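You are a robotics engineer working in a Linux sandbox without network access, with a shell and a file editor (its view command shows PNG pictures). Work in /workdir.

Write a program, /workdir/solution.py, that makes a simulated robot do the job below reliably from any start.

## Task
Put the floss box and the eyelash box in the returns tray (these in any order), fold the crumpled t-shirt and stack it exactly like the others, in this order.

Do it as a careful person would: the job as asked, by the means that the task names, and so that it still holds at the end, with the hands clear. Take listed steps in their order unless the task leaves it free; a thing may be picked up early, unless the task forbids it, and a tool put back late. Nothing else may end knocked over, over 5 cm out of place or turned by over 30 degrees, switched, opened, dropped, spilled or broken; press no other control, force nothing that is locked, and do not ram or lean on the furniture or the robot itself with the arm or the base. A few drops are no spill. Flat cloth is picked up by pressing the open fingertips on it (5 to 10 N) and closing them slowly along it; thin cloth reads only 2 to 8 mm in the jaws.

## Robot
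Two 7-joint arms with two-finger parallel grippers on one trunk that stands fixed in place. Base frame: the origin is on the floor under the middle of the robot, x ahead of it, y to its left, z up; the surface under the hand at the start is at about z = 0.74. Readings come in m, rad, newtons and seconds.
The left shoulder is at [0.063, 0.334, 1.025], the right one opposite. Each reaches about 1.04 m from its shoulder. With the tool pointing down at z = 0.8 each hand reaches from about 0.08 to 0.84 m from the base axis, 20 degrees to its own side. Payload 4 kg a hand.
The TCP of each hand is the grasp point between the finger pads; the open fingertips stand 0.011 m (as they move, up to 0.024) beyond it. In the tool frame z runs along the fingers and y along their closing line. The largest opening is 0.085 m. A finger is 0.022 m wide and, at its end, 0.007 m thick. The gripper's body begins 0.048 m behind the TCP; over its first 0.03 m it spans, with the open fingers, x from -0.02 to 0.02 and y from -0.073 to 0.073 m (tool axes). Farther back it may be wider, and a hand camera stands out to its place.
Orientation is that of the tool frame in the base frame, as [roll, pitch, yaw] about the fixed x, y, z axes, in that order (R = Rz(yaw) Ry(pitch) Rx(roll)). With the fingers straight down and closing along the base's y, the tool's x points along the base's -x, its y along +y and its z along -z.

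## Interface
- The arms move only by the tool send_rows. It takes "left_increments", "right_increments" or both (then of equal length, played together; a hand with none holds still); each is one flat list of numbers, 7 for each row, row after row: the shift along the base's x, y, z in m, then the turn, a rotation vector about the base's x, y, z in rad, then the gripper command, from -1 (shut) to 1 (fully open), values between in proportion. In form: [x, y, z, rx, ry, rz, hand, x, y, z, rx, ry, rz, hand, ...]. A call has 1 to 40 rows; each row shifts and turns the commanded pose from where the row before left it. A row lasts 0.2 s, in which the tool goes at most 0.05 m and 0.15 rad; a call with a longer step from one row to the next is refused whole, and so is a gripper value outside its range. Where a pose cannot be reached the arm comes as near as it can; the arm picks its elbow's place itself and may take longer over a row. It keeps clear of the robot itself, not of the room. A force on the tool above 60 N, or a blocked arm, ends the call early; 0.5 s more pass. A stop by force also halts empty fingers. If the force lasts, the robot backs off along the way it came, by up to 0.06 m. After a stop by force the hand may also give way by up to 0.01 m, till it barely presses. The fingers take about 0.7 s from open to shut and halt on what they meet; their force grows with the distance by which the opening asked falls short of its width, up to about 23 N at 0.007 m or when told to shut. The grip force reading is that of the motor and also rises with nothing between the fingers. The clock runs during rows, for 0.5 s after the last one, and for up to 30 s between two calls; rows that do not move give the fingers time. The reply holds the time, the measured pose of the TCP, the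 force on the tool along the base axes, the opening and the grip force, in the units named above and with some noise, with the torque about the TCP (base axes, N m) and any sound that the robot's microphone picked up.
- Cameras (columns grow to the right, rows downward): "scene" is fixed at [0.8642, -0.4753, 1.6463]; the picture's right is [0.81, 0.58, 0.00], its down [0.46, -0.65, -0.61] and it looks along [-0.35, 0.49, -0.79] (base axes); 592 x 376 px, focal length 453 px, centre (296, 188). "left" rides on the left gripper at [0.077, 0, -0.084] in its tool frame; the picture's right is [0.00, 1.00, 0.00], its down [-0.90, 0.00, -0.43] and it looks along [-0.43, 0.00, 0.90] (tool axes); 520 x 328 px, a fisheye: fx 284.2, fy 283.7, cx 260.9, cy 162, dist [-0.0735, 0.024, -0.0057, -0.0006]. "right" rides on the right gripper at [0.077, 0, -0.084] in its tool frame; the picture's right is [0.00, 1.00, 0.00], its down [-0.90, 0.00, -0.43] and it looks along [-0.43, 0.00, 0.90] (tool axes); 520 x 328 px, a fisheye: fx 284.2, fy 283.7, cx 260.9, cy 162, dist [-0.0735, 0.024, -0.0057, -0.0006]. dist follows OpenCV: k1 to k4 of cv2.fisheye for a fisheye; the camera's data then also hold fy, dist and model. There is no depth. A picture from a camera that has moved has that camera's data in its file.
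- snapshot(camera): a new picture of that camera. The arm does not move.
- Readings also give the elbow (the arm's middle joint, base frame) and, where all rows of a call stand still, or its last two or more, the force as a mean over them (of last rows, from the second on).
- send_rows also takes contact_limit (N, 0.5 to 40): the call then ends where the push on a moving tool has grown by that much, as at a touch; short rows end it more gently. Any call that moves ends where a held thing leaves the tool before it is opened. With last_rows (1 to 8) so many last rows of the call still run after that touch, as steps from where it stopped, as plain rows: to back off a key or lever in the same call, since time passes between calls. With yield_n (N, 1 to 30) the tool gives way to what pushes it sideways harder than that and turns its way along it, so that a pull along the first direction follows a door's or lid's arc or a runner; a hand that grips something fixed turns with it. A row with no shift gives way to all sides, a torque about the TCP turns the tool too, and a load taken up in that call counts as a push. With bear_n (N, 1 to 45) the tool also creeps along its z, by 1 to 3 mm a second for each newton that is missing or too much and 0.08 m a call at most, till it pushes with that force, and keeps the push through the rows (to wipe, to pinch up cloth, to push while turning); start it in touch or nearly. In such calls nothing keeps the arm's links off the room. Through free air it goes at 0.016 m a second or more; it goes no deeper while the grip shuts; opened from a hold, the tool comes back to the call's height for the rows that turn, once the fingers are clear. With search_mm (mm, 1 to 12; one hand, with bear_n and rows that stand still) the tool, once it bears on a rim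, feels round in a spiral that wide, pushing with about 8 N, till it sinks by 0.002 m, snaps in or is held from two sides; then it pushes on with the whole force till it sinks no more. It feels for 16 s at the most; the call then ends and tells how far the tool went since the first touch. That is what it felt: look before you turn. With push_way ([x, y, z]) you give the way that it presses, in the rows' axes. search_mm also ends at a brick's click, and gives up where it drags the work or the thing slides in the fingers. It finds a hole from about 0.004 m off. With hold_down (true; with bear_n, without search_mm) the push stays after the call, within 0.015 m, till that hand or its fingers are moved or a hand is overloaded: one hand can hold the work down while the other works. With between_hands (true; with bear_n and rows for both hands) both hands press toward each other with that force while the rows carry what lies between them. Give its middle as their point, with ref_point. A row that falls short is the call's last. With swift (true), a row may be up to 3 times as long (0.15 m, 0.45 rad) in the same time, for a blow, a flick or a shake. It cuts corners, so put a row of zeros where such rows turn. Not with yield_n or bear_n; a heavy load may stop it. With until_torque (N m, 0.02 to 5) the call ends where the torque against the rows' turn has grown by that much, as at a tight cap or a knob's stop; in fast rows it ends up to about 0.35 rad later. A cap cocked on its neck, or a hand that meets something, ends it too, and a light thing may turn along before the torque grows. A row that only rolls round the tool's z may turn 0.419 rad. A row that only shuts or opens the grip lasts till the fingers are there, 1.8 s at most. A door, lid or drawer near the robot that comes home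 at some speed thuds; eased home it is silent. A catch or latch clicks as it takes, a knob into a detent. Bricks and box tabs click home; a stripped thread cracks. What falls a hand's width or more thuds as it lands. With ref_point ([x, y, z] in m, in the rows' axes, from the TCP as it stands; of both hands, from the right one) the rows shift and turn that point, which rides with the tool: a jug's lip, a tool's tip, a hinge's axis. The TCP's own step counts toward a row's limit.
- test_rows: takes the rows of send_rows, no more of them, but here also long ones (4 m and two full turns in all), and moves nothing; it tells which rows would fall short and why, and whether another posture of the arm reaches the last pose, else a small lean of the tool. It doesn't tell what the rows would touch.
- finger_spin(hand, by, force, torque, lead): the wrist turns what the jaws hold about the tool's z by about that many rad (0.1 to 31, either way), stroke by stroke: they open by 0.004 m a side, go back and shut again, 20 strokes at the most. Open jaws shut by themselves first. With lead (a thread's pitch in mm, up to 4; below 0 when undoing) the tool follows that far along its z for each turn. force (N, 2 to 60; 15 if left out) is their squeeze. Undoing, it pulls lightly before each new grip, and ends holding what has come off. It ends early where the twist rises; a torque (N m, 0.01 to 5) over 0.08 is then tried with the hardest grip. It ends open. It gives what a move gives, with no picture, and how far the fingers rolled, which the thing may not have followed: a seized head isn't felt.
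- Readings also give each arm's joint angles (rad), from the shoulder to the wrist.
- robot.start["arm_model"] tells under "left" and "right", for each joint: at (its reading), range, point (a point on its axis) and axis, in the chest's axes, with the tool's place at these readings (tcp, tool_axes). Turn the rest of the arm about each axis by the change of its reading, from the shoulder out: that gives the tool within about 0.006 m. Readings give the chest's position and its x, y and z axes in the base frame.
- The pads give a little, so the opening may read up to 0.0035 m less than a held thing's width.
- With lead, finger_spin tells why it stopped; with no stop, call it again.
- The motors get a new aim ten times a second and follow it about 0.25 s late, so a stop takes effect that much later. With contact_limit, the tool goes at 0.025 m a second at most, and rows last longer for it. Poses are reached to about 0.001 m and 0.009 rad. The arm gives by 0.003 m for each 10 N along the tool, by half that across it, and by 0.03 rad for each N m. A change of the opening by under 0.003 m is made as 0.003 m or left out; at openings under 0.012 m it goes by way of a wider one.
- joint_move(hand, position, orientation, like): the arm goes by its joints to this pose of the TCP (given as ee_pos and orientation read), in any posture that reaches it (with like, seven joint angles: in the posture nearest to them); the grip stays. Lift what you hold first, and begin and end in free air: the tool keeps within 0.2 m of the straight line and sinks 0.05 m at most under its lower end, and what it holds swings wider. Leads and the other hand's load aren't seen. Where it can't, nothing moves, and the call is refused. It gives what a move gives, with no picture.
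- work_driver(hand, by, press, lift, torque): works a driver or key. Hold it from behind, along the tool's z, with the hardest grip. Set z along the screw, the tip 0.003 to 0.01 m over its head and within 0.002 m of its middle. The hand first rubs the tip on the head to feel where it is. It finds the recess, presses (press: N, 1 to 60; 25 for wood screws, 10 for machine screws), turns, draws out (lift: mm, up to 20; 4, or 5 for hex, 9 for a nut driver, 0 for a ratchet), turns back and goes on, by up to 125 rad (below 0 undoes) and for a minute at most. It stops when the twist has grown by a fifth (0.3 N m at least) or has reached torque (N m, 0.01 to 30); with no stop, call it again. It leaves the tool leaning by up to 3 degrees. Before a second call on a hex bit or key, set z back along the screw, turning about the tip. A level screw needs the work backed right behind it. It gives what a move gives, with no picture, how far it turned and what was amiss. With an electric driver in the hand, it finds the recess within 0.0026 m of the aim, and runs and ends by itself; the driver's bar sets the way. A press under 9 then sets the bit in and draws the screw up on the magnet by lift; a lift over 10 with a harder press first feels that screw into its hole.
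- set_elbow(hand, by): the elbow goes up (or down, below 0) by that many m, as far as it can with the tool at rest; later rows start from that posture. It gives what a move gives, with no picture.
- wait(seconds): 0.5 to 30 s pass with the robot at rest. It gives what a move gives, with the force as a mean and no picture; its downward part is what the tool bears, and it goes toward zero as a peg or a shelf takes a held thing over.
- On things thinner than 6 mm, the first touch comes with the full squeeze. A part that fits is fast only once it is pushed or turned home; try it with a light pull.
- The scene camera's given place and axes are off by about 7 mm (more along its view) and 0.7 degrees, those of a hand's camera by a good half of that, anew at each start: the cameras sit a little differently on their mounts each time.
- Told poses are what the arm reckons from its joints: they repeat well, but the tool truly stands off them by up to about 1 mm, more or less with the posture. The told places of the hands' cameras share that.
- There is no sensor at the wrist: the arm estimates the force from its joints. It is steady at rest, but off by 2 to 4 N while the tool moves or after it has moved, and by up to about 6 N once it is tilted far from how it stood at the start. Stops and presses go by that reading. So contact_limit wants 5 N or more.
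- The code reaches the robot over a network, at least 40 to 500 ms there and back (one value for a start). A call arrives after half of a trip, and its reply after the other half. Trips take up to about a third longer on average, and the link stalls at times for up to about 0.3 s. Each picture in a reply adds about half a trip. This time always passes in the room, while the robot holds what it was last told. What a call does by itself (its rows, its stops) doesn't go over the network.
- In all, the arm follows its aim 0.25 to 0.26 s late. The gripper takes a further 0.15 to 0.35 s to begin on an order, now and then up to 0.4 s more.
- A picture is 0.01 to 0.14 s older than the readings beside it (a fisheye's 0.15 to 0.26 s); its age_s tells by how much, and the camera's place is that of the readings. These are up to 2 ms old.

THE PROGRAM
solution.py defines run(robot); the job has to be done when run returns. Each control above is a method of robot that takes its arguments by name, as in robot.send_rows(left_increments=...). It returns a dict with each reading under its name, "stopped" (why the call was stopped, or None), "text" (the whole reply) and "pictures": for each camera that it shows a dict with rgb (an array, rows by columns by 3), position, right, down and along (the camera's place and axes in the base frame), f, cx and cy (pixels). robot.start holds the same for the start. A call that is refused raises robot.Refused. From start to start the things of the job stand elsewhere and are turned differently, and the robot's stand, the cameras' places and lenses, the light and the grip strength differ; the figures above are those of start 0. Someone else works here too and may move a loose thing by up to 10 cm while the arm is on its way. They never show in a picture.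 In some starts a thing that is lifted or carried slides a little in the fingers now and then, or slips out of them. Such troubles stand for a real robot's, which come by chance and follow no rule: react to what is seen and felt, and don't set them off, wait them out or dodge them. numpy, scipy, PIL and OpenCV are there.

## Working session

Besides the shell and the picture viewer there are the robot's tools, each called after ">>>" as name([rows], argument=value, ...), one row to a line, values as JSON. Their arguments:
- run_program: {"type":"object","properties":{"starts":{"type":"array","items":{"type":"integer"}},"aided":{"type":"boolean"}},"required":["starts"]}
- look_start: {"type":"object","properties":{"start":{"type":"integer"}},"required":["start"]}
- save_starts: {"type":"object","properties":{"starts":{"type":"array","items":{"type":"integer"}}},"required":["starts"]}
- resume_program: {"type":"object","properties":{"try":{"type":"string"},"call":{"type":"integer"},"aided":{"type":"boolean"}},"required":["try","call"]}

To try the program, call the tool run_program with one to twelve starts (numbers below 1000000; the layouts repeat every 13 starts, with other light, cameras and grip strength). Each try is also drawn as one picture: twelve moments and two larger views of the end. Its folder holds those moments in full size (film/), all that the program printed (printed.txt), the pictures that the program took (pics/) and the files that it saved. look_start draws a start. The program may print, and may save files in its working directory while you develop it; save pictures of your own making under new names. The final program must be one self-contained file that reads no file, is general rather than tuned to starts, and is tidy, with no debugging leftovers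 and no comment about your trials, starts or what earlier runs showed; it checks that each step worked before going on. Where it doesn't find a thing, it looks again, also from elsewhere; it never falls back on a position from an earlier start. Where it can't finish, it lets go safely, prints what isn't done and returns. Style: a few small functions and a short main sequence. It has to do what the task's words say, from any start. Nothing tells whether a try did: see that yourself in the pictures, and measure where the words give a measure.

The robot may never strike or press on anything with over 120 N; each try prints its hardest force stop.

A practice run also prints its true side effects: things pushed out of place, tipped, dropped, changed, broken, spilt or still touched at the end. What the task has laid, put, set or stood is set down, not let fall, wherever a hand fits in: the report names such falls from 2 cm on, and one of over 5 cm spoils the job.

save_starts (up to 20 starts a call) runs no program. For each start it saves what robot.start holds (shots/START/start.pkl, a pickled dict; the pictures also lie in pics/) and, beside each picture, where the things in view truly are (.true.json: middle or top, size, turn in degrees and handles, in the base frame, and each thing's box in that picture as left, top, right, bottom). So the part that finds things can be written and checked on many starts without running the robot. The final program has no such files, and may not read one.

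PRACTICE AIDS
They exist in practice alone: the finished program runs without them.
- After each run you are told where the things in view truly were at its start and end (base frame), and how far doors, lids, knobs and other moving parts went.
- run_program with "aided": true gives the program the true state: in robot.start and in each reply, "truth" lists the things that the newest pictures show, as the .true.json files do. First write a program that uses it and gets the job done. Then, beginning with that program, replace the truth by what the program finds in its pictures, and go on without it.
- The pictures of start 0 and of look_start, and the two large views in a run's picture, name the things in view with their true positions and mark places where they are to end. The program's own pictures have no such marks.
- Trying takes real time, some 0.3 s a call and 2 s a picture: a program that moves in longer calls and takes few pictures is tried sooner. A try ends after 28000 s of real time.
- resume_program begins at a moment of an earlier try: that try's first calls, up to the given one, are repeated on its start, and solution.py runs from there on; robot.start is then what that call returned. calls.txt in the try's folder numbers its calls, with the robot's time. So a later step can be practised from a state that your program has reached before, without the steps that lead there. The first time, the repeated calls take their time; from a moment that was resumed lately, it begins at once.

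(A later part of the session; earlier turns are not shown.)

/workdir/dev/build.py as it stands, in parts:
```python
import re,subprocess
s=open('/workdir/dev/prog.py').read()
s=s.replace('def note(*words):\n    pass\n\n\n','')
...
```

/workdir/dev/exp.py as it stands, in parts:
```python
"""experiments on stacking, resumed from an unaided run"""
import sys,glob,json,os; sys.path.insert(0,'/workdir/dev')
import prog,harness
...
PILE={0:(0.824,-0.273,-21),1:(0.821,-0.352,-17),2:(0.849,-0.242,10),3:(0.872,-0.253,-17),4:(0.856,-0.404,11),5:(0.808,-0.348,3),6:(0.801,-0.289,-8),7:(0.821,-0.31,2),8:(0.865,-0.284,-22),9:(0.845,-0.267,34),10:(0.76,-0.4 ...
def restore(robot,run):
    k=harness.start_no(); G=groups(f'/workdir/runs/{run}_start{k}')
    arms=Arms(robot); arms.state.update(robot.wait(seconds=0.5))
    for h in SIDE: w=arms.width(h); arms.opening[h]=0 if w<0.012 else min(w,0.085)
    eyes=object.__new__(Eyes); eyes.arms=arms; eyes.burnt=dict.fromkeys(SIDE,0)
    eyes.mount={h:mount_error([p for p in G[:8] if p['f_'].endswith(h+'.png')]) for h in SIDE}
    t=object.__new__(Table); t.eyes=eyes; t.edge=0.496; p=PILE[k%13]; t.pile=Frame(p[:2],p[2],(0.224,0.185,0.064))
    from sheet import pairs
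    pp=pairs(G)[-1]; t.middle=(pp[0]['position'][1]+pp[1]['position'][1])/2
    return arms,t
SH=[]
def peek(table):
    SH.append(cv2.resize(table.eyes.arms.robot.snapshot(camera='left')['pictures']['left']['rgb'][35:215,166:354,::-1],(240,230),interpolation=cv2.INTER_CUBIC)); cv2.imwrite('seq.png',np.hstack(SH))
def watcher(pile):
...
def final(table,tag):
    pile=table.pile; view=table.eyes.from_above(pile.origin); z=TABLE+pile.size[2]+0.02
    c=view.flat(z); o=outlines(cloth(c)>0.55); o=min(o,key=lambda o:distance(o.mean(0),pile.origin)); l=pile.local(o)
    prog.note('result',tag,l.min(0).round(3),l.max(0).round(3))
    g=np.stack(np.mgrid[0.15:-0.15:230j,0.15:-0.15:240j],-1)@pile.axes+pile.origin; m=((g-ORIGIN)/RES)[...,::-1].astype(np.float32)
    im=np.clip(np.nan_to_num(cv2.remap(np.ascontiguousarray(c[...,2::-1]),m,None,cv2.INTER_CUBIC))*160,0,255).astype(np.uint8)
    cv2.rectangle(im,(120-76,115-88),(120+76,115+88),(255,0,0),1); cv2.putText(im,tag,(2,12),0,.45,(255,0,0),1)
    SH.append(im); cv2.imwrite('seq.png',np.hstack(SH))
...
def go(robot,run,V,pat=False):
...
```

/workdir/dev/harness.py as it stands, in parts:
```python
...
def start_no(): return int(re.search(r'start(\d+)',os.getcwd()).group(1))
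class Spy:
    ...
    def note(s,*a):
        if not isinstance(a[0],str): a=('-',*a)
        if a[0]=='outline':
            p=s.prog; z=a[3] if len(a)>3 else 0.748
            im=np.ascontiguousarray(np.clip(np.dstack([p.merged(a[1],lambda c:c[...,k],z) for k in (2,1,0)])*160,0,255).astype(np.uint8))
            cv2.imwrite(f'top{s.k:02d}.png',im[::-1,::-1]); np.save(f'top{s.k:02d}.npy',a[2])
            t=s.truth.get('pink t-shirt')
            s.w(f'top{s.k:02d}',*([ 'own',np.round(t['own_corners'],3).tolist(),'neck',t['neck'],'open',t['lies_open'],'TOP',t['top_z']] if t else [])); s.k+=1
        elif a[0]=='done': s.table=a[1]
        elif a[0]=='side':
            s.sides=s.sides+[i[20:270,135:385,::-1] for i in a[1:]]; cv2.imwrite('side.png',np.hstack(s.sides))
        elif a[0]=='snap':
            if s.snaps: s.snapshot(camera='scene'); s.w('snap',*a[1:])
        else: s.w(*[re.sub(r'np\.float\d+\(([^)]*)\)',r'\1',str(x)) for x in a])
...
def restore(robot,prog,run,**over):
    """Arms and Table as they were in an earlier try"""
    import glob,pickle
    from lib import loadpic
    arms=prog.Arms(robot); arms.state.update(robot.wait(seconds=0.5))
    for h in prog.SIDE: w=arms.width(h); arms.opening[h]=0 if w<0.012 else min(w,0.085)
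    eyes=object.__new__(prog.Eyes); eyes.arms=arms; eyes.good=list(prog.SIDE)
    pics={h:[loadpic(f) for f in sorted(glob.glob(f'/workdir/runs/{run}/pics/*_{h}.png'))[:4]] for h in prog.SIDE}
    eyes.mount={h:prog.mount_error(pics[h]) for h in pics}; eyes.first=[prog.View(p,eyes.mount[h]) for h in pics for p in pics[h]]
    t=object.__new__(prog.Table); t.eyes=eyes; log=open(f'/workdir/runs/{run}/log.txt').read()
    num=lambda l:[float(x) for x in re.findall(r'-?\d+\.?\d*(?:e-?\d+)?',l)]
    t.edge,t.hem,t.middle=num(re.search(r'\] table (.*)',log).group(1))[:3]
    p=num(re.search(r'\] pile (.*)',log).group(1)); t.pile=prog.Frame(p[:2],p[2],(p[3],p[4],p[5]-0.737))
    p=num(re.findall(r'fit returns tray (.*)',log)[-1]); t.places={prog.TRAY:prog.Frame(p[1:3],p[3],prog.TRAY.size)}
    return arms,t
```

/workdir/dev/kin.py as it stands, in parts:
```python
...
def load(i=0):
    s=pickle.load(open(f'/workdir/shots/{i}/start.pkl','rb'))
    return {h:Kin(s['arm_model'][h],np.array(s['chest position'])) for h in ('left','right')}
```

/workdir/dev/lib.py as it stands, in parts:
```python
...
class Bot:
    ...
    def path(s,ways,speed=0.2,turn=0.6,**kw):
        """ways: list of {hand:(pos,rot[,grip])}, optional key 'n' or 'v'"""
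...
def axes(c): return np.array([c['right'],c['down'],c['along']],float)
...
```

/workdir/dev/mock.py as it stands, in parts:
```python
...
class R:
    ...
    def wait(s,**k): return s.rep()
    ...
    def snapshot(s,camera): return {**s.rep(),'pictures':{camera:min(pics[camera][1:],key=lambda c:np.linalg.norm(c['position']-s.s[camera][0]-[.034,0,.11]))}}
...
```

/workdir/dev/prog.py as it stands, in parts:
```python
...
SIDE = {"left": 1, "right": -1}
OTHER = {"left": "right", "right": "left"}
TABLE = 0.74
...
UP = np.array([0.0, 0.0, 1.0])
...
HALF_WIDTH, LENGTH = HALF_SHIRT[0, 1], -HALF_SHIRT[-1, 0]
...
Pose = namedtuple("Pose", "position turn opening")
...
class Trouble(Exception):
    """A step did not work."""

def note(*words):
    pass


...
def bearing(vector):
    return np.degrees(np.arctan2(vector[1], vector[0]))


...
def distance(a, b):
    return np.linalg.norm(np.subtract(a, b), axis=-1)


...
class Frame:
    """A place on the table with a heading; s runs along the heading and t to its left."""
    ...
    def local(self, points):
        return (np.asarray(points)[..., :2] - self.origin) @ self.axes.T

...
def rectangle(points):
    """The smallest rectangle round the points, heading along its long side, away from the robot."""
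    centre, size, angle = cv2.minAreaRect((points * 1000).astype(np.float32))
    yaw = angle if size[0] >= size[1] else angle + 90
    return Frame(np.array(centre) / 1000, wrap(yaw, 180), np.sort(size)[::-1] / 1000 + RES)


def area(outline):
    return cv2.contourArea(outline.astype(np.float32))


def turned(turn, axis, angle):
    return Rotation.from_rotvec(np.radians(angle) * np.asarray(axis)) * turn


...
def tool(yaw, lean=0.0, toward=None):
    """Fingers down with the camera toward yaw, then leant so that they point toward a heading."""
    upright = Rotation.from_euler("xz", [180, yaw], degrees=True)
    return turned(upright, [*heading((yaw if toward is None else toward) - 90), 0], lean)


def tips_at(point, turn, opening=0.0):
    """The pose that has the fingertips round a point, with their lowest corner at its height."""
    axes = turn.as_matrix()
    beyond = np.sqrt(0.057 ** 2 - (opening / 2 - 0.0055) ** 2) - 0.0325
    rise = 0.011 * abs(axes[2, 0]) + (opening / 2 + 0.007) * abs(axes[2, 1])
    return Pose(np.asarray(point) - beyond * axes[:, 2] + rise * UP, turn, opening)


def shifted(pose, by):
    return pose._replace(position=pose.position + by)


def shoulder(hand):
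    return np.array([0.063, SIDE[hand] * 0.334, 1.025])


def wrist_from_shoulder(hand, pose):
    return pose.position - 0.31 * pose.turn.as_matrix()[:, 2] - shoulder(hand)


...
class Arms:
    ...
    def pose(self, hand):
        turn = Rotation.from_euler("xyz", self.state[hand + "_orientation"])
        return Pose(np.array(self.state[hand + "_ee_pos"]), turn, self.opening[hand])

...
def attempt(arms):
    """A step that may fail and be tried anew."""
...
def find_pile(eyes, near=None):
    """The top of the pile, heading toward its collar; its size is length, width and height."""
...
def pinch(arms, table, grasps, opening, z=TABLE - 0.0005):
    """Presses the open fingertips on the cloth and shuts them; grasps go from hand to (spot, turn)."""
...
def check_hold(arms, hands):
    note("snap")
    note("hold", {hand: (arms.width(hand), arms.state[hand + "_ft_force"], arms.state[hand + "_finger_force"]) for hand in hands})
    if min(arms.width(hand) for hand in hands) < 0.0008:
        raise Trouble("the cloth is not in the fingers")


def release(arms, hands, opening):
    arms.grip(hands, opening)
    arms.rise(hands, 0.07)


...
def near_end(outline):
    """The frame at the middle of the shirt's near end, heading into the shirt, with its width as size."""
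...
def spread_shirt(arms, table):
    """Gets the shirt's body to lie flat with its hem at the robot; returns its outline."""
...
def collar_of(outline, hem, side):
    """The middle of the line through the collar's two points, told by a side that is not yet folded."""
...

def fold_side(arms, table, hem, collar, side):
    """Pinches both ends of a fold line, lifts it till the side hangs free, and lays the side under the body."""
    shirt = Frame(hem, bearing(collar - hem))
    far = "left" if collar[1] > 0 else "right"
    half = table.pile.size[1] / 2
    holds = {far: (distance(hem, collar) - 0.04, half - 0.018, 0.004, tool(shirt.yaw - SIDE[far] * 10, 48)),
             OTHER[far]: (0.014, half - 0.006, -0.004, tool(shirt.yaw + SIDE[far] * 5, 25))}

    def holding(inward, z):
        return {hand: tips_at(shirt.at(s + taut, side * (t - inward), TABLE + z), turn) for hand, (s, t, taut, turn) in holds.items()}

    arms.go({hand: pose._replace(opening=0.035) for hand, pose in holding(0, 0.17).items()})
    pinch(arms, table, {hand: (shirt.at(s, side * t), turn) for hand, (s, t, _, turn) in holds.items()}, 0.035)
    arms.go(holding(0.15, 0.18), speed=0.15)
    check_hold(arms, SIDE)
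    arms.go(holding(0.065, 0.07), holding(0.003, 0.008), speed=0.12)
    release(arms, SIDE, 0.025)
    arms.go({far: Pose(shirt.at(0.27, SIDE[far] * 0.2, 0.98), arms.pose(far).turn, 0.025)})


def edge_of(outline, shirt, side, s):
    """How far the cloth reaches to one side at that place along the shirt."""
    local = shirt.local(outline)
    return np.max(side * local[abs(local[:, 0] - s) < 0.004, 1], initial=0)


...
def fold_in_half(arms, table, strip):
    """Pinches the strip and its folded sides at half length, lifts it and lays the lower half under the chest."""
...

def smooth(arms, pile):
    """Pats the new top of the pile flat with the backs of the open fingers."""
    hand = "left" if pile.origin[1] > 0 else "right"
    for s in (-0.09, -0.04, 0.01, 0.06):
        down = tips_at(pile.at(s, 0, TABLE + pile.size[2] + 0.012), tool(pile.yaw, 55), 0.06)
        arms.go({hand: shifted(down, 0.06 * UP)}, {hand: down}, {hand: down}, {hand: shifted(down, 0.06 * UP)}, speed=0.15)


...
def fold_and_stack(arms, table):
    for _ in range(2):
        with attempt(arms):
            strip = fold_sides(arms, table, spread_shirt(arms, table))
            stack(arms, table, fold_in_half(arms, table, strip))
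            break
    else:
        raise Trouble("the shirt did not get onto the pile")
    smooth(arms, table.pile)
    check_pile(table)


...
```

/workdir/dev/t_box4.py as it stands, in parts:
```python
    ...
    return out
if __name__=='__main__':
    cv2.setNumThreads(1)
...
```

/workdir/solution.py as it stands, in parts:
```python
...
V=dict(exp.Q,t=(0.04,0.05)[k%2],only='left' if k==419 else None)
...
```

View /workdir/tmp/z.png

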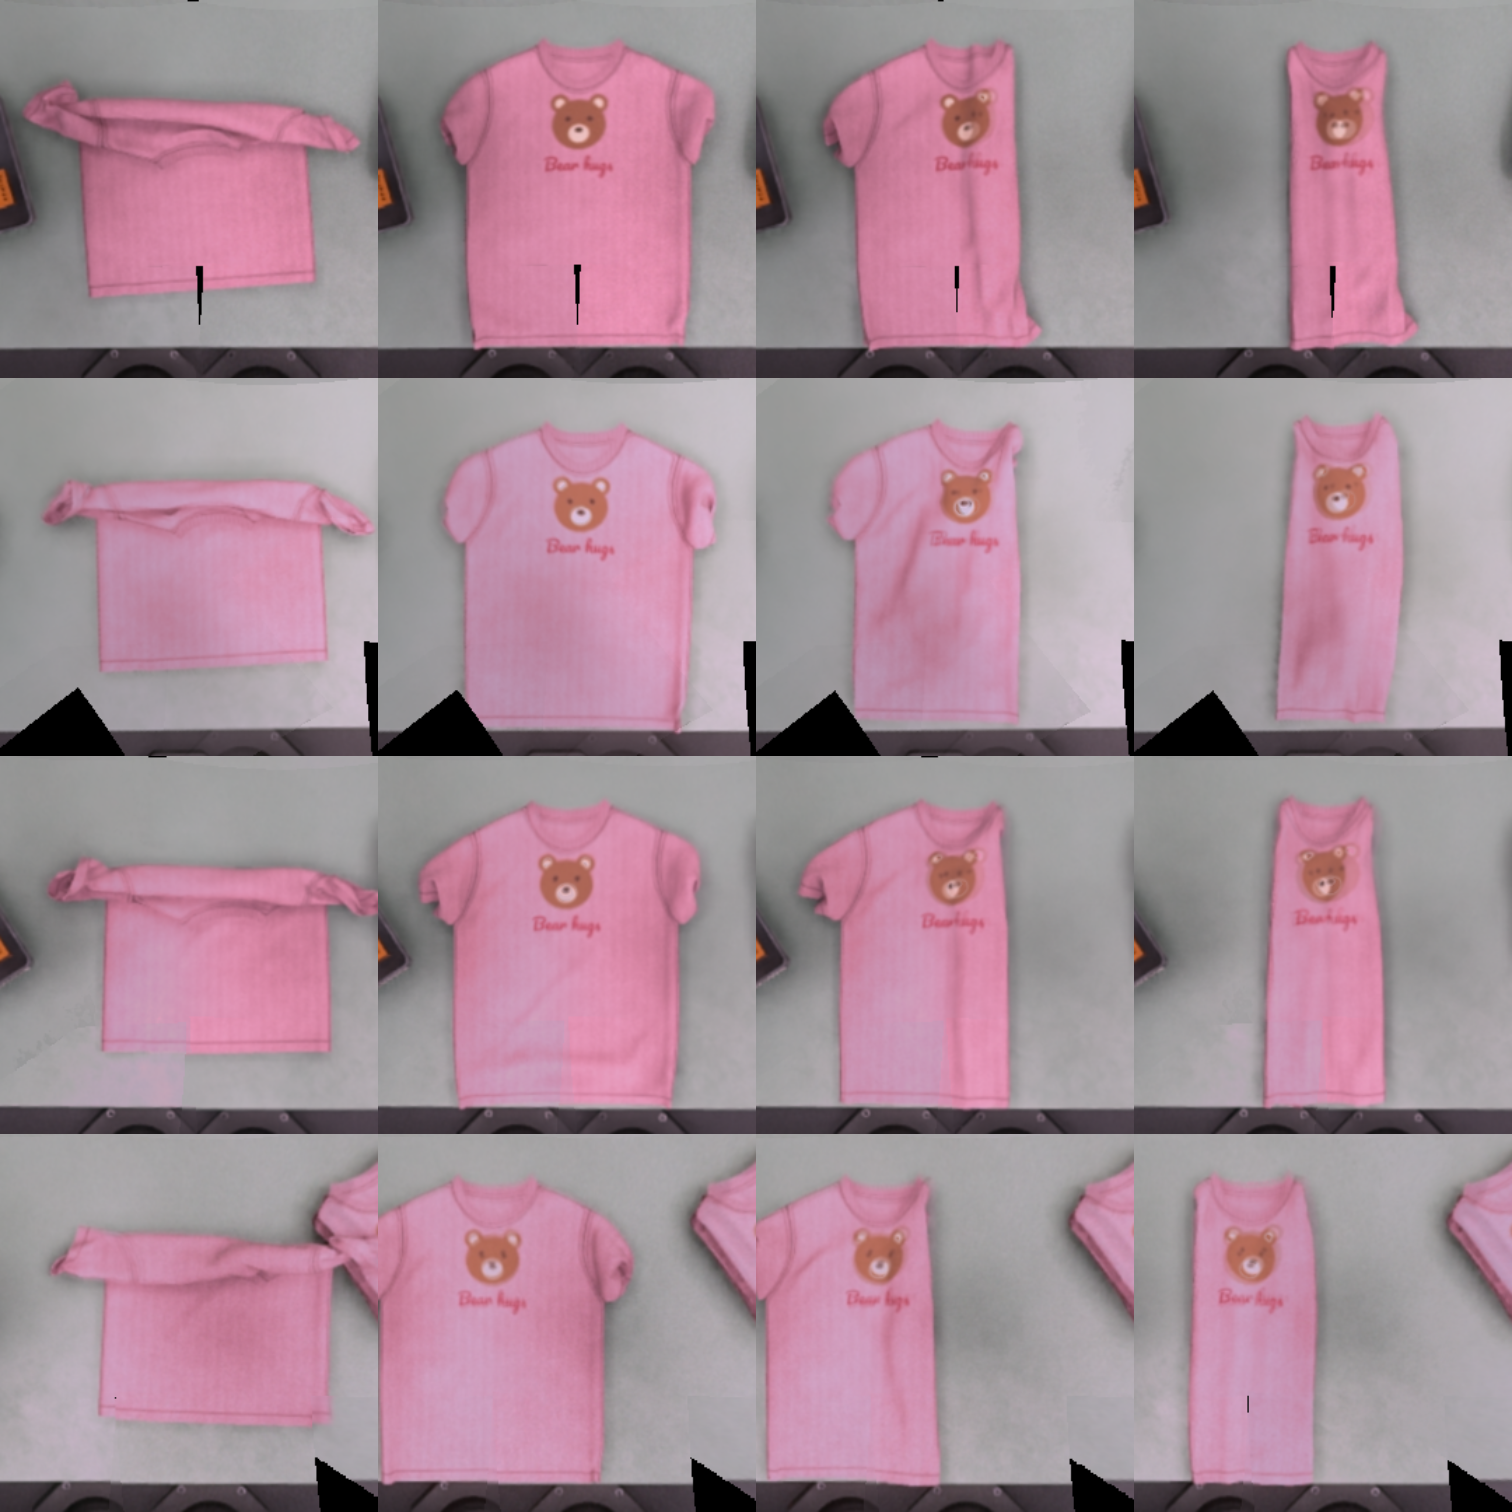

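```bash
cd /workdir && cat > dev/strips.py <<'E'
import glob,re,sys,numpy as np,cv2
sys.path.insert(0,'/workdir/dev'); from prog import *
def line(outline,frame,side,along):
    e=np.array([edge_of(outline,frame,side,s) for s in along]); p=np.polyfit(along,e,1); return e,p,e-np.polyval(p,along)
for d in sorted(glob.glob('/workdir/runs/0[34]*_start*')):
    try: log=open(d+'/log.txt').read()
    except: continue
    if '] strip' not in log or int(d.split('/')[-1][:3])<30: continue
    m=re.findall(r'\] (top\d+)[^\n]*\n\[[^\]]*\] fold (-?1) ',log)
    out=d.split('/')[-1]
    for top,side in m:
        o=np.load(f'{d}/{top}.npy'); side=int(side); hem=near_end(o)
        f=Frame(hem.at(0,side*(hem.size/2-0.08)),hem.yaw); along=np.arange(0.012,0.36,0.008)
        e,p,r=line(o,f,side,along)
        out+=f' | {side:2d} w {hem.size:.3f} res {1000*r.min():4.0f} {1000*r.max():3.0f}'
    s=rectangle(o); along=np.linspace(-0.2,0.15,30); L,R=(line(o,s,side,along)[0] for side in (1,-1))
    print(out,'| rect',s.size.round(3),'fill',round(area(o)/np.prod(s.size),2),'mid',(L+R)[[0,15,29]].round(3))
E
python3 dev/strips.py
```

```text
Traceback (most recent call last):
  File "/workdir/dev/strips.py", line 16, in <module>
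    s=rectangle(o); along=np.linspace(-0.2,0.15,30); L,R=(line(o,s,side,along)[0] for side in (1,-1))
                ^
NameError: name 'o' is not defined
```

```bash
cd /workdir && sed -i 's/    out=d.split/    if not m: continue\n    out=d.split/' dev/strips.py && python3 dev/strips.py
```

```text
035_start18 | -1 w 0.238 res   -2   2 |  1 w 0.163 res   -3   2 | rect [0.448 0.178] fill 0.91 mid [0.16  0.17  0.172]
035_start2 | -1 w 0.232 res   -3   4 |  1 w 0.164 res   -1   1 | rect [0.446 0.172] fill 0.92 mid [0.158 0.166 0.162]
035_start20 | -1 w 0.238 res   -2   1 |  1 w 0.172 res   -6   3 | rect [0.447 0.189] fill 0.91 mid [0.16  0.184 0.18 ]
035_start29 | -1 w 0.244 res   -2   1 |  1 w 0.166 res   -4   3 | rect [0.444 0.175] fill 0.92 mid [0.164 0.172 0.17 ]
035_start3 | -1 w 0.241 res   -3   2 |  1 w 0.164 res   -4   2 | rect [0.445 0.174] fill 0.92 mid [0.162 0.17  0.162]
035_start32 | -1 w 0.230 res   -3   3 |  1 w 0.172 res   -3   2 | rect [0.449 0.178] fill 0.91 mid [0.172 0.174 0.166]
035_start4 | -1 w 0.240 res   -4   2 |  1 w 0.162 res   -1   2 | rect [0.437 0.167] fill 0.94 mid [0.16  0.164 0.16 ]
035_start47 | -1 w 0.238 res   -2   1 |  1 w 0.160 res   -3   1 | rect [0.444 0.172] fill 0.93 mid [0.154 0.168 0.17 ]
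035_start49 | -1 w 0.239 res   -7   3 |  1 w 0.171 res   -2   2 | rect [0.442 0.177] fill 0.91 mid [0.172 0.168 0.16 ]
035_start50 | -1 w 0.224 res   -2   2 |  1 w 0.161 res   -3   3 | rect [0.446 0.186] fill 0.89 mid [0.154 0.178 0.182]
035_start51 | -1 w 0.234 res   -2   2 |  1 w 0.161 res   -2   1 | rect [0.446 0.174] fill 0.92 mid [0.16  0.169 0.169]
036_start14 | -1 w 0.241 res   -2   2 |  1 w 0.176 res   -2   2 | rect [0.444 0.18 ] fill 0.9 mid [0.176 0.174 0.161]
036_start260 | -1 w 0.244 res   -4   3 |  1 w 0.183 res   -3   1 | rect [0.449 0.187] fill 0.9 mid [0.18  0.182 0.162]
036_start269 | -1 w 0.246 res   -2   2 |  1 w 0.168 res   -3   2 | rect [0.448 0.175] fill 0.91 mid [0.164 0.172 0.162]
036_start27 | -1 w 0.187 res   -2   2 |  1 w 0.174 res   -2   2 |  1 w 0.163 res   -3   2 |  1 w 0.173 res   -5   2 | -1 w 0.328 res  -34  22 | -1 w 0.261 res   -5  10 |  1 w 0.188 res  -11  13 | rect [0.453 0.207] fill 0.73 mid [0.203 0.161 0.151]
036_start31 | -1 w 0.238 res   -3   3 |  1 w 0.165 res  -15  19 | -1 w 0.228 res   -3   3 |  1 w 0.228 res  -33  27 |  1 w 0.227 res  -32  26 |  1 w 0.153 res   -4   4 | rect [0.462 0.19 ] fill 0.81 mid [0.152 0.168 0.186]
036_start33 | -1 w 0.237 res   -4   3 |  1 w 0.168 res   -5   3 | rect [0.446 0.18 ] fill 0.89 mid [0.174 0.17  0.162]
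036_start36 | -1 w 0.242 res   -3   2 |  1 w 0.175 res   -4   3 | rect [0.437 0.18 ] fill 0.87 mid [0.176 0.166 0.142]
036_start37 | -1 w 0.238 res   -8   4 |  1 w 0.170 res   -4   2 | rect [0.441 0.176] fill 0.94 mid [0.164 0.172 0.172]
036_start38 | -1 w 0.248 res   -5   2 |  1 w 0.186 res   -2   2 | rect [0.444 0.188] fill 0.9 mid [0.182 0.18  0.166]
036_start41 | -1 w 0.238 res   -2   2 |  1 w 0.166 res  -10   7 | -1 w 0.233 res   -9  13 |  1 w 0.232 res  -32  25 |  1 w 0.151 res   -5   6 | rect [0.482 0.175] fill 0.81 mid [0.149 0.158 0.167]
036_start43 | -1 w 0.228 res   -2   1 |  1 w 0.161 res   -3   3 | rect [0.448 0.18 ] fill 0.88 mid [0.156 0.17  0.166]
036_start60 | -1 w 0.240 res   -5   3 |  1 w 0.178 res   -1   2 | rect [0.444 0.183] fill 0.9 mid [0.178 0.174 0.164]
044_start416 | -1 w 0.247 res   -5   3 |  1 w 0.174 res   -6   3 | rect [0.449 0.18 ] fill 0.89 mid [0.172 0.172 0.152]
044_start417 | -1 w 0.232 res   -8  17 |  1 w 0.154 res   -1   2 | rect [0.44 0.18] fill 0.77 mid [0.174 0.148 0.132]
044_start418 | -1 w 0.248 res   -3   3 |  1 w 0.170 res   -2   1 | rect [0.444 0.174] fill 0.9 mid [0.17  0.168 0.154]
044_start420 | -1 w 0.250 res   -5   3 |  1 w 0.182 res   -2   2 | rect [0.444 0.186] fill 0.88 mid [0.18  0.174 0.156]
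044_start421 | -1 w 0.240 res   -4   2 |  1 w 0.170 res   -3   2 | rect [0.447 0.176] fill 0.86 mid [0.17  0.164 0.138]
044_start422 | -1 w 0.237 res   -4   2 |  1 w 0.169 res   -2   1 | rect [0.437 0.173] fill 0.91 mid [0.166 0.166 0.154]
044_start424 | -1 w 0.238 res   -2   2 |  1 w 0.170 res   -5   3 | rect [0.45  0.178] fill 0.9 mid [0.168 0.174 0.158]
044_start425 | -1 w 0.244 res   -2   2 |  1 w 0.176 res   -5   3 | rect [0.446 0.183] fill 0.92 mid [0.174 0.178 0.166]
044_start426 | -1 w 0.244 res   -3   3 |  1 w 0.181 res   -3   2 | rect [0.452 0.186] fill 0.85 mid [0.18  0.172 0.15 ]
044_start427 | -1 w 0.235 res   -3   4 |  1 w 0.161 res   -2   2 | rect [0.446 0.171] fill 0.88 mid [0.154 0.169 0.147]
044_start428 | -1 w 0.242 res   -4   3 |  1 w 0.180 res   -5   3 | rect [0.44  0.182] fill 0.91 mid [0.176 0.178 0.152]
```

```bash
cd /workdir && ls runs/044_start417/pics/*scene.png | tail -12; python3 - <<'E'
import glob,cv2,numpy as np
rows=[]
for k in (417,421):
    fs=sorted(glob.glob(f'runs/044_start{k}/pics/*_scene.png'))[-8:-4]
    rows.append(np.vstack([np.hstack([cv2.resize(cv2.imread(f),None,fx=1.3,fy=1.3) for f in fs[:2]])]))
cv2.imwrite('tmp/z.png',np.vstack(rows))
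E
```

```text
runs/044_start417/pics/092_scene.png
runs/044_start417/pics/096_scene.png
runs/044_start417/pics/108_scene.png
runs/044_start417/pics/111_scene.png
runs/044_start417/pics/124_scene.png
runs/044_start417/pics/126_scene.png
runs/044_start417/pics/140_scene.png
runs/044_start417/pics/142_scene.png
runs/044_start417/pics/159_scene.png
runs/044_start417/pics/161_scene.png
runs/044_start417/pics/164_scene.png
runs/044_start417/pics/167_scene.png
```

View /workdir/tmp/z.png

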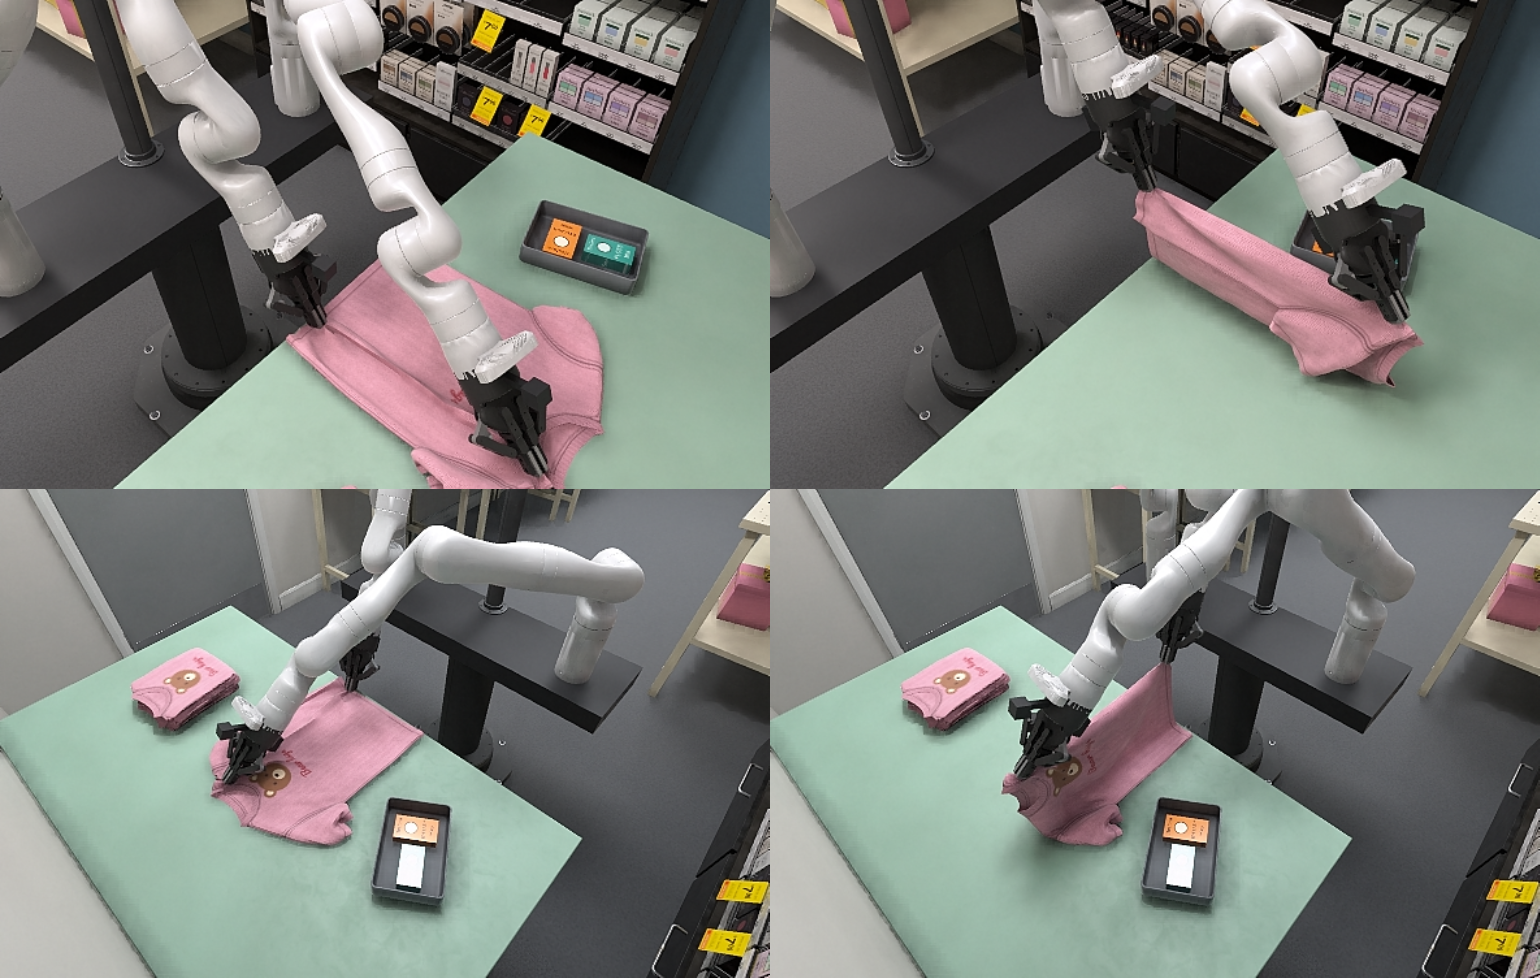

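```bash
cd /workdir && cat > dev/tuck.py <<'E'
import glob,re,sys,ast,numpy as np
sys.path.insert(0,'/workdir/dev'); from prog import *
for r in sys.argv[1:]:
  for d in sorted(glob.glob(f'/workdir/runs/{r}_start*')):
    log=open(d+'/log.txt').read()
    m=re.findall(r'\] (top\d+) own (\[\[.*?\]\]) neck (\[.*?\])[^\n]*TOP (\S+)\n\[[^\]]*\] fold (-?1) ',log)
    if not m: continue
    top,own,neck,z,side=m[-1]; o=np.load(f'{d}/{top}.npy'); s=rectangle(o); own=ast.literal_eval(own)
    along=np.linspace(-0.2,0.15,3); L,R=(np.array([edge_of(o,s,side,a) for a in along]) for side in (1,-1))
    print(d.split('/')[-1].ljust(13),(1000*s.local(own)).round().astype(int).tolist(),'neck t',int(1000*s.local(ast.literal_eval(neck))[1]),'w',(1000*(L+R)).round().astype(int),'fill',round(area(o)/np.prod(s.size),2),z)
E
python3 dev/tuck.py 035 036 044
```

```text
035_start14   [[-369, -74], [-70, -200], [79, -11], [-336, 147]] neck t 46 w [296 193 183] fill 0.41 0.782
035_start18   [[-214, 19], [-203, -34], [125, 61], [117, -42]] neck t -3 w [160 170 172] fill 0.91 0.768
035_start2    [[-212, 22], [-213, -20], [132, 55], [118, -36]] neck t -4 w [158 166 162] fill 0.92 0.768
035_start20   [[-208, 10], [-200, -41], [113, 49], [127, -39]] neck t -1 w [160 184 180] fill 0.91 0.767
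035_start29   [[-213, 12], [-210, -15], [128, 67], [122, -41]] neck t 1 w [164 172 170] fill 0.92 0.767
035_start3    [[-215, 12], [-205, -51], [121, 46], [114, -36]] neck t 3 w [162 170 162] fill 0.92 0.768
035_start32   [[-214, 20], [-211, -32], [127, 53], [109, -27]] neck t 0 w [172 174 166] fill 0.91 0.769
035_start4    [[-212, 18], [-205, -17], [120, 34], [120, -30]] neck t -10 w [160 164 160] fill 0.94 0.769
035_start47   [[-213, 13], [-208, -21], [118, 49], [121, -47]] neck t 3 w [154 168 170] fill 0.93 0.765
035_start49   [[-220, 32], [-212, -20], [114, -38], [116, -54]] neck t -6 w [172 168 160] fill 0.91 0.769
035_start50   [[-212, 12], [-211, -17], [124, 44], [129, -37]] neck t -9 w [154 174 182] fill 0.89 0.762
035_start51   [[-214, 16], [-216, -14], [120, 46], [123, -38]] neck t -16 w [160 168 169] fill 0.92 0.766
036_start14   [[-219, 31], [-209, -66], [112, 46], [112, -32]] neck t -6 w [176 176 161] fill 0.9 0.77
036_start260  [[-213, 35], [-208, -49], [119, 55], [121, -53]] neck t -3 w [180 182 162] fill 0.9 0.766
036_start269  [[-217, 20], [-207, -39], [119, 60], [112, -47]] neck t 12 w [164 172 162] fill 0.91 0.763
036_start27   [[229, 90], [135, 43], [-210, -64], [-73, 19]] neck t 84 w [203 163 151] fill 0.73 0.776
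036_start31   [[160, 9], [224, -82], [-27, -16], [-194, -13]] neck t -73 w [152 168 186] fill 0.81 0.769
036_start33   [[-215, 26], [-200, -69], [106, -16], [109, -47]] neck t -10 w [174 172 162] fill 0.89 0.767
036_start36   [[-216, 31], [-209, -25], [103, -36], [104, -31]] neck t -5 w [176 168 142] fill 0.87 0.776
036_start37   [[-217, 20], [-212, -20], [106, 11], [125, -41]] neck t -8 w [164 172 172] fill 0.94 0.766
036_start38   [[-220, 35], [-208, -58], [86, 47], [113, -48]] neck t -7 w [182 180 166] fill 0.9 0.766
036_start41   [[240, -65], [129, -2], [-221, 33], [-33, 6]] neck t -64 w [149 157 167] fill 0.81 0.77
036_start43   [[-213, 23], [-194, -18], [124, 55], [123, -37]] neck t -2 w [156 172 166] fill 0.88 0.767
036_start60   [[-215, 34], [-216, -31], [122, 46], [120, -42]] neck t -19 w [178 174 164] fill 0.9 0.766
044_start416  [[-223, 38], [-215, -29], [98, 38], [113, -44]] neck t -7 w [172 172 152] fill 0.89 0.767
044_start417  [[-219, 25], [-207, -54], [108, -2], [108, -7]] neck t 17 w [174 148 132] fill 0.77 0.774
044_start418  [[-218, 22], [-211, -23], [115, 43], [99, -40]] neck t -3 w [170 168 154] fill 0.9 0.768
044_start420  [[-219, 32], [-211, -48], [108, -56], [104, -63]] neck t 0 w [180 176 156] fill 0.88 0.767
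044_start421  [[-220, 36], [-201, -40], [127, 49], [107, -35]] neck t 6 w [170 164 138] fill 0.86 0.775
044_start422  [[-209, 23], [-211, -31], [126, 36], [127, -43]] neck t -13 w [166 166 154] fill 0.91 0.77
044_start424  [[-216, 24], [-207, -29], [116, 71], [116, -55]] neck t -1 w [168 174 158] fill 0.9 0.767
044_start425  [[-221, 22], [-211, -31], [122, 45], [119, -55]] neck t 6 w [174 178 166] fill 0.92 0.767
044_start426  [[-215, 58], [-199, -45], [117, 54], [116, -42]] neck t 5 w [180 172 150] fill 0.85 0.77
044_start427  [[-209, 16], [-192, -2], [121, 31], [112, -16]] neck t 9 w [154 168 147] fill 0.88 0.78
044_start428  [[-215, 28], [-210, -24], [122, 46], [94, -43]] neck t 0 w [176 178 152] fill 0.91 0.769
```

```bash
cd /workdir && cp dev/prog.py dev/prog_v6.py && python3 - <<'E'
s=open('dev/prog.py').read()
a=s.index('def fold_side(arms'); b=s.index('def smooth(arms')
new='''def fold_side(arms, table, hem, collar, side, far):
    """Pinches both ends of a fold line, lifts it till the side hangs free, and lays the side under the body."""
    shirt = Frame(hem, bearing(collar - hem))
    half = table.pile.size[1] / 2
    holds = {far: (distance(hem, collar) - 0.04, half - P["taper"], 0.004, tool(shirt.yaw - SIDE[far] * 10, 48)),
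             OTHER[far]: (0.014, half - 0.006, -0.004, tool(shirt.yaw + SIDE[far] * 5, 25))}

    def holding(inward, z, tuck=0):
        return {hand: tips_at(shirt.at(s + taut, side * (t - inward), TABLE + z), turned(turn, [*shirt.axes[0], 0], -side * tuck * (hand != far and SIDE[hand] == side)))
                for hand, (s, t, taut, turn) in holds.items()}

    arms.go({hand: pose._replace(opening=0.035) for hand, pose in holding(0, 0.17).items()})
    pinch(arms, table, {hand: (shirt.at(s, side * t), turn) for hand, (s, t, _, turn) in holds.items()}, 0.035)
    arms.go(holding(0.15, 0.18), speed=0.15)
    check_hold(arms, SIDE)
    arms.go(holding(0.065, 0.07, P["tuck"]), holding(0.003, 0.008, P["tuck"] / 2), speed=0.12)
    release(arms, SIDE, 0.025)
    arms.go({far: Pose(shirt.at(0.27, SIDE[far] * 0.2, 0.98), arms.pose(far).turn, 0.025)})


def edge_of(outline, shirt, side, s):
    """How far the cloth reaches to one side at that place along the shirt."""
    local = shirt.local(outline)
    return np.max(side * local[abs(local[:, 0] - s) < 0.004, 1], initial=0)


def strip_of(outline):
    """The frame at the collar's end of the strip, on its middle line."""
    rough = rectangle(outline)
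    along = np.linspace(-0.15, 0.15, 16)
    left, right = (np.array([edge_of(outline, rough, side, s) for s in along]) for side in SIDE.values())
    slope, offset = np.polyfit(along, (left - right) / 2, 1)
    strip = Frame(rough.at(0, offset), rough.yaw + np.degrees(slope))
    note("strip", strip.origin.round(3), round(strip.yaw, 1), rough.size.round(3), (left + right)[::3].round(3), round(area(outline) / np.prod(rough.size), 2))
    return Frame(strip.at(strip.local(outline)[:, 0].max(), 0), strip.yaw)


def fold_sides(arms, table, outline):
    """Folds the flat shirt to a strip as wide as the pile; returns the strip."""
    hem = near_end(outline)
    middle = hem.origin
    far = "left" if hem.at(LENGTH, 0)[1] > 0 else "right"
    for side, width in ((-SIDE[far], HALF_WIDTH + table.pile.size[1] / 2), (SIDE[far], table.pile.size[1])):
        for _ in range(3):
            with attempt(arms):
                fold_side(arms, table, middle, collar_of(outline, hem, side), side, far)
            outline = table.shirt(TABLE + 0.008)
            hem = near_end(outline)
            note("fold", side, hem.origin.round(3), round(hem.yaw, 1), round(hem.size, 3))
            if hem.size < width + 0.025:
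                break
        else:
            raise Trouble("a side of the shirt did not fold")
        middle = hem.at(0, side * (HALF_WIDTH - hem.size / 2))
    return strip_of(outline)


def stack(arms, table, strip):
    pass


'''
s=s[:a]+new+s[b:]
s=s.replace('''            strip = fold_sides(arms, table, spread_shirt(arms, table))
            stack(arms, table, fold_in_half(arms, table, strip))''','''            stack(arms, table, fold_sides(arms, table, spread_shirt(arms, table)))''')
s=s.replace('def note(*words):','P = dict(taper=0.018, tuck=20)\n\n\ndef note(*words):')
open('dev/prog.py','w').write(s)
E
cat > dev/exp2.py <<'E'
import sys,glob,json,os; sys.path.insert(0,'/workdir/dev')
import prog,harness
from prog import *
from exp import PILE,final,side,SH
def leans_for(pile):
    left=np.clip(pile.yaw-bearing(pile.origin-shoulder('left')[:2]),20,48)
    return {'left':left,'right':np.clip(72-left,32,50)}
class Hold:
    def __init__(s,pile,t): s.lean=leans_for(pile); s.t=t; s.pile=pile; s.top=TABLE+pile.size[2]
    def turn(s,frame,hand,roll): return turned(tool(frame.yaw-SIDE[hand]*90,s.lean[hand]),[*-frame.axes[1],0],roll)
    def at(s,frame,a,z,roll): return {h:tips_at(frame.at(a,SIDE[h]*s.t[h],z),s.turn(frame,h,roll)) for h in SIDE}
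    def p(s,a,z,roll): return s.at(s.pile,a,s.top+z,roll)
    def far(s,limit,reach=0.726,roll=90):
        return next(a for a in np.arange(limit,-0.1,-0.002) if all(np.linalg.norm(wrist_from_shoulder(h,p))<reach for z in (0.15,0.235) for h,p in s.p(a,z,roll).items()))
TH=[]
def measure(arms,H,tag,pic=True):
    r=arms.robot.snapshot(camera='right'); t={x['name']:x for x in r.get('truth',[])}
    if pic:
        r=arms.robot.snapshot(camera='scene'); t.update({x['name']:x for x in r.get('truth',[])}); c=r['pictures']['scene']
        g=np.stack(np.mgrid[0.17:-0.15:170j,0.15:-0.15:160j],-1)@H.pile.axes+H.pile.origin
        q=(np.dstack([g,np.full(g.shape[:2],H.top+0.015)])-c['position'])@np.array([c[k] for k in ('right','down','along')]).T
        im=cv2.remap(np.ascontiguousarray(c['rgb'][...,::-1]),(q[...,:2]/q[...,2:]*c['f']+[c['cx'],c['cy']]).astype(np.float32),None,cv2.INTER_CUBIC)
        cv2.putText(im,tag,(2,12),0,.4,(255,0,0),1); TH.append(im); cv2.imwrite('lays.png',np.hstack(TH))
    t=t.get('pink t-shirt'); p=PILE[harness.start_no()%13]; f=Frame(p[:2],p[2]); mm=lambda a:(1000*f.local(a)).round().astype(int).tolist()
    if t:
        c=sorted(mm(t['corners'])); prog.note('LAY',tag,'neck',mm(t['neck']),int(1000*(t['neck'][2]-H.top)),'fold',sorted(c[:2],key=lambda p:p[1]),'sh',sorted(c[2:],key=lambda p:p[1]),'own',mm(t['own_corners']),'top',t['top_z'],'w',[arms.width(h) for h in SIDE])
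def variants(H,far):
    end=H.p(0.017-H.pile.size[0]/2,0.012,65); T=0.19; h=0.235; p=H.p
    def swing(n,d,drop=0.048,early=0,h=h):
        return far-n*d,h,[p(far-(n-i)*d,h-early*(i==n),90) for i in range(1,n+1)]+[p(far,h-early-drop,90),p(far-0.012,h-early-drop-0.046,85),end],0.249
    return dict(
      static=(far,h,[p(far,T+0.005,90),end],0.12),
      curl=(far,h,[p(far,T+0.005,90),p(far-0.025,T-0.03,90),p(far,T-0.06,90),end],0.12),
      deep=(far,h,[p(far,T+0.005,90),p(far-0.04,T-0.05,90),p(far,T-0.09,90),end],0.12),
      s2x30=swing(2,0.03),s2x49=swing(2,0.049),s3x49=swing(3,0.049),s2x40e=swing(2,0.04,early=0.028),s2x49lo=swing(2,0.049,h=0.22))
def lay(arms,H,far,name,tag):
    a,h,way,v=variants(H,far)[name]
    arms.go(H.p(min(a,0),h,90),H.p(a,h,90),speed=0.12); arms.robot.wait(seconds=1.5)
    if tag=='first': measure(arms,H,'hang',False)
    t0=arms.robot.clock; arms.go(*way,speed=v); measure(arms,H,f'{tag} {name} {far*1000:.0f}'); prog.note('took',round(arms.robot.clock-t0,2))
def loosen(arms):
    loose={h:shifted(arms.pose(h),0.008*UP)._replace(opening=0.028) for h in SIDE}
    arms.go(loose,loose,speed=0.02)
    out={h:shifted(p,p.turn.apply([0,0,-0.05])) for h,p in loose.items()}
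    arms.go(out,{h:shifted(p,0.08*UP+p.turn.apply([0,0,-0.06])) for h,p in out.items()},speed=0.15)
def lift(arms,table,strip,V):
    pile=table.pile=find_pile(table.eyes,table.pile.origin); H=Hold(pile,V['t']); prog.note('leans',H.lean)
    crease=Frame(strip.at(-pile.size[0]-V['short'],0),strip.yaw)
    pinch(arms,table,{h:(crease.at(0,SIDE[h]*H.t[h]),H.turn(crease,h,0)) for h in SIDE},V['o'])
    arms.go(H.at(crease,0.02,TABLE+0.08,15),H.at(crease,0.09,TABLE+0.235,45),H.at(crease,0.09,TABLE+0.3,70),H.p(-0.06,0.24,85),speed=0.15)
    check_hold(arms,SIDE); return H
def trial(arms,table,strip,V):
    H=lift(arms,table,strip,V); far=H.far(0.084)
    lay(arms,H,far,'static','first')
    for name in V['names']: lay(arms,H,H.far(0.02),name,'try')
    lay(arms,H,far,'static' if far>0.055 else 's2x49','last'); loosen(arms)
def full(robot,V):
    def fold_and_stack(arms,table):
        prog.note('V',V)
        strip=fold_sides(arms,table,spread_shirt(arms,table))
        V.get('fold',trial)(arms,table,strip,V); final(table,str(harness.start_no())); side(table)
    prog.fold_and_stack=fold_and_stack; prog.P.update({k:V[k] for k in prog.P if k in V})
    harness.go(robot,prog)
if __name__=='__main__':
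    for k,p in PILE.items():
        H=Hold(Frame(p[:2],p[2],(0.224,0.185,0.06)),dict(left=0.045,right=0.04)); print(k,H.lean,round(H.far(0.12),3))
E
python3 dev/exp2.py; cat dev/mock.py
```

```text
0 {'left': np.float64(20.0), 'right': np.float64(50.0)} 0.096
1 {'left': np.float64(25.145510742270197), 'right': np.float64(46.8544892577298)} 0.056
2 {'left': np.float64(46.234871905792886), 'right': np.float64(32.0)} 0.12
3 {'left': np.float64(20.0), 'right': np.float64(50.0)} 0.072
4 {'left': np.float64(48.0), 'right': np.float64(32.0)} 0.014
5 {'left': np.float64(45.47211515483984), 'right': np.float64(32.0)} 0.102
6 {'left': np.float64(32.17016877157834), 'right': np.float64(39.82983122842166)} 0.12
7 {'left': np.float64(42.351369165749944), 'right': np.float64(32.0)} 0.114
8 {'left': np.float64(20.0), 'right': np.float64(50.0)} 0.052
9 {'left': np.float64(48.0), 'right': np.float64(32.0)} 0.002
10 {'left': np.float64(48.0), 'right': np.float64(32.0)} 0.06
11 {'left': np.float64(38.33627499570841), 'right': np.float64(33.66372500429159)} 0.072
12 {'left': np.float64(20.0), 'right': np.float64(50.0)} 0.026
"""offline smoke test: perfect arms, a flat world painted from a saved picture"""
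import sys,glob,os,pickle; sys.path.insert(0,'/workdir/dev')
import numpy as np,cv2,prog,harness
from lib import loadpic
from scipy.spatial.transform import Rotation as Rot
run=sys.argv[1]
pics={h:[loadpic(f) for f in sorted(glob.glob(f'/workdir/runs/{run}/pics/*_{h}.png'))] for h in prog.SIDE}
class R:
    class Refused(Exception): pass
    def __init__(s):
        s.s={}; s.w={}
        for h,g in prog.SIDE.items(): s.s[h]=(np.array([.5,g*.3,1.]),prog.tool(180)); s.w[h]=.085
        s.start={**s.rep(),'pictures':{h:pics[h][0] for h in pics}}
    def rep(s):
        r={'stopped':None,'text':'clock','clock':0}
        for h,(p,q) in s.s.items(): r.update({h+'_ee_pos':p.tolist(),h+'_orientation':q.as_euler('xyz').tolist(),h+'_grip_width':max(s.w[h],getattr(s,'fake',0)),h+'_ft_force':[0,0,0],h+'_finger_force':0,h+'_joint angles':[0]*7})
        return r
    def joint_move(s,hand,position,orientation,like): s.s[hand]=(np.array(position),Rot.from_euler('xyz',orientation)); return s.rep()
    def test_rows(s,**k): return s.rep()
    def wait(s,**k): return s.rep()
    def send_rows(s,**k):
        for h in s.s:
            rows=np.reshape(k.get(h+'_increments',[]),(-1,7)); assert len(rows)<=40
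            for r in rows:
                assert np.linalg.norm(r[:3])<=.05 and np.linalg.norm(r[3:6])<=.15 and abs(r[6])<=1
                s.s[h]=(s.s[h][0]+r[:3],Rot.from_rotvec(r[3:6])*s.s[h][1]); s.w[h]=(r[6]+1)*.0425
        return s.rep()
    def snapshot(s,camera): return {**s.rep(),'pictures':{camera:min(pics[camera][1:],key=lambda c:np.linalg.norm(c['position']-s.s[camera][0]-[.034,0,.11]))}}
os.chdir('/workdir/tmp'); r=R()
def entry(robot):
    arms=prog.Arms(robot); arms.unfold(); t=prog.Table(prog.Eyes(arms))
    for box in (prog.EYELASH,prog.FLOSS):
        t.find(prog.TRAY); t.find(box); r.fake=box.size[1]-0.0005
        t.spot=lambda *a,**k:True
        hand=prog.pick_box(arms,t,box); prog.set_box(arms,t,hand,box,prog.hand_over_place(t,box),prog.TABLE); del t.spot
    r.fake=0.003
    O=[np.load(f) for f in sorted(glob.glob('/workdir/runs/034_start9/top*.npy'))]
    def shirt(z=0):
        o=O.pop(0); t.shirt_centre=o.mean(0); return o
    t.shirt=shirt
    prog.fold_and_stack(arms,t)
harness.go(r,prog,entry)
```

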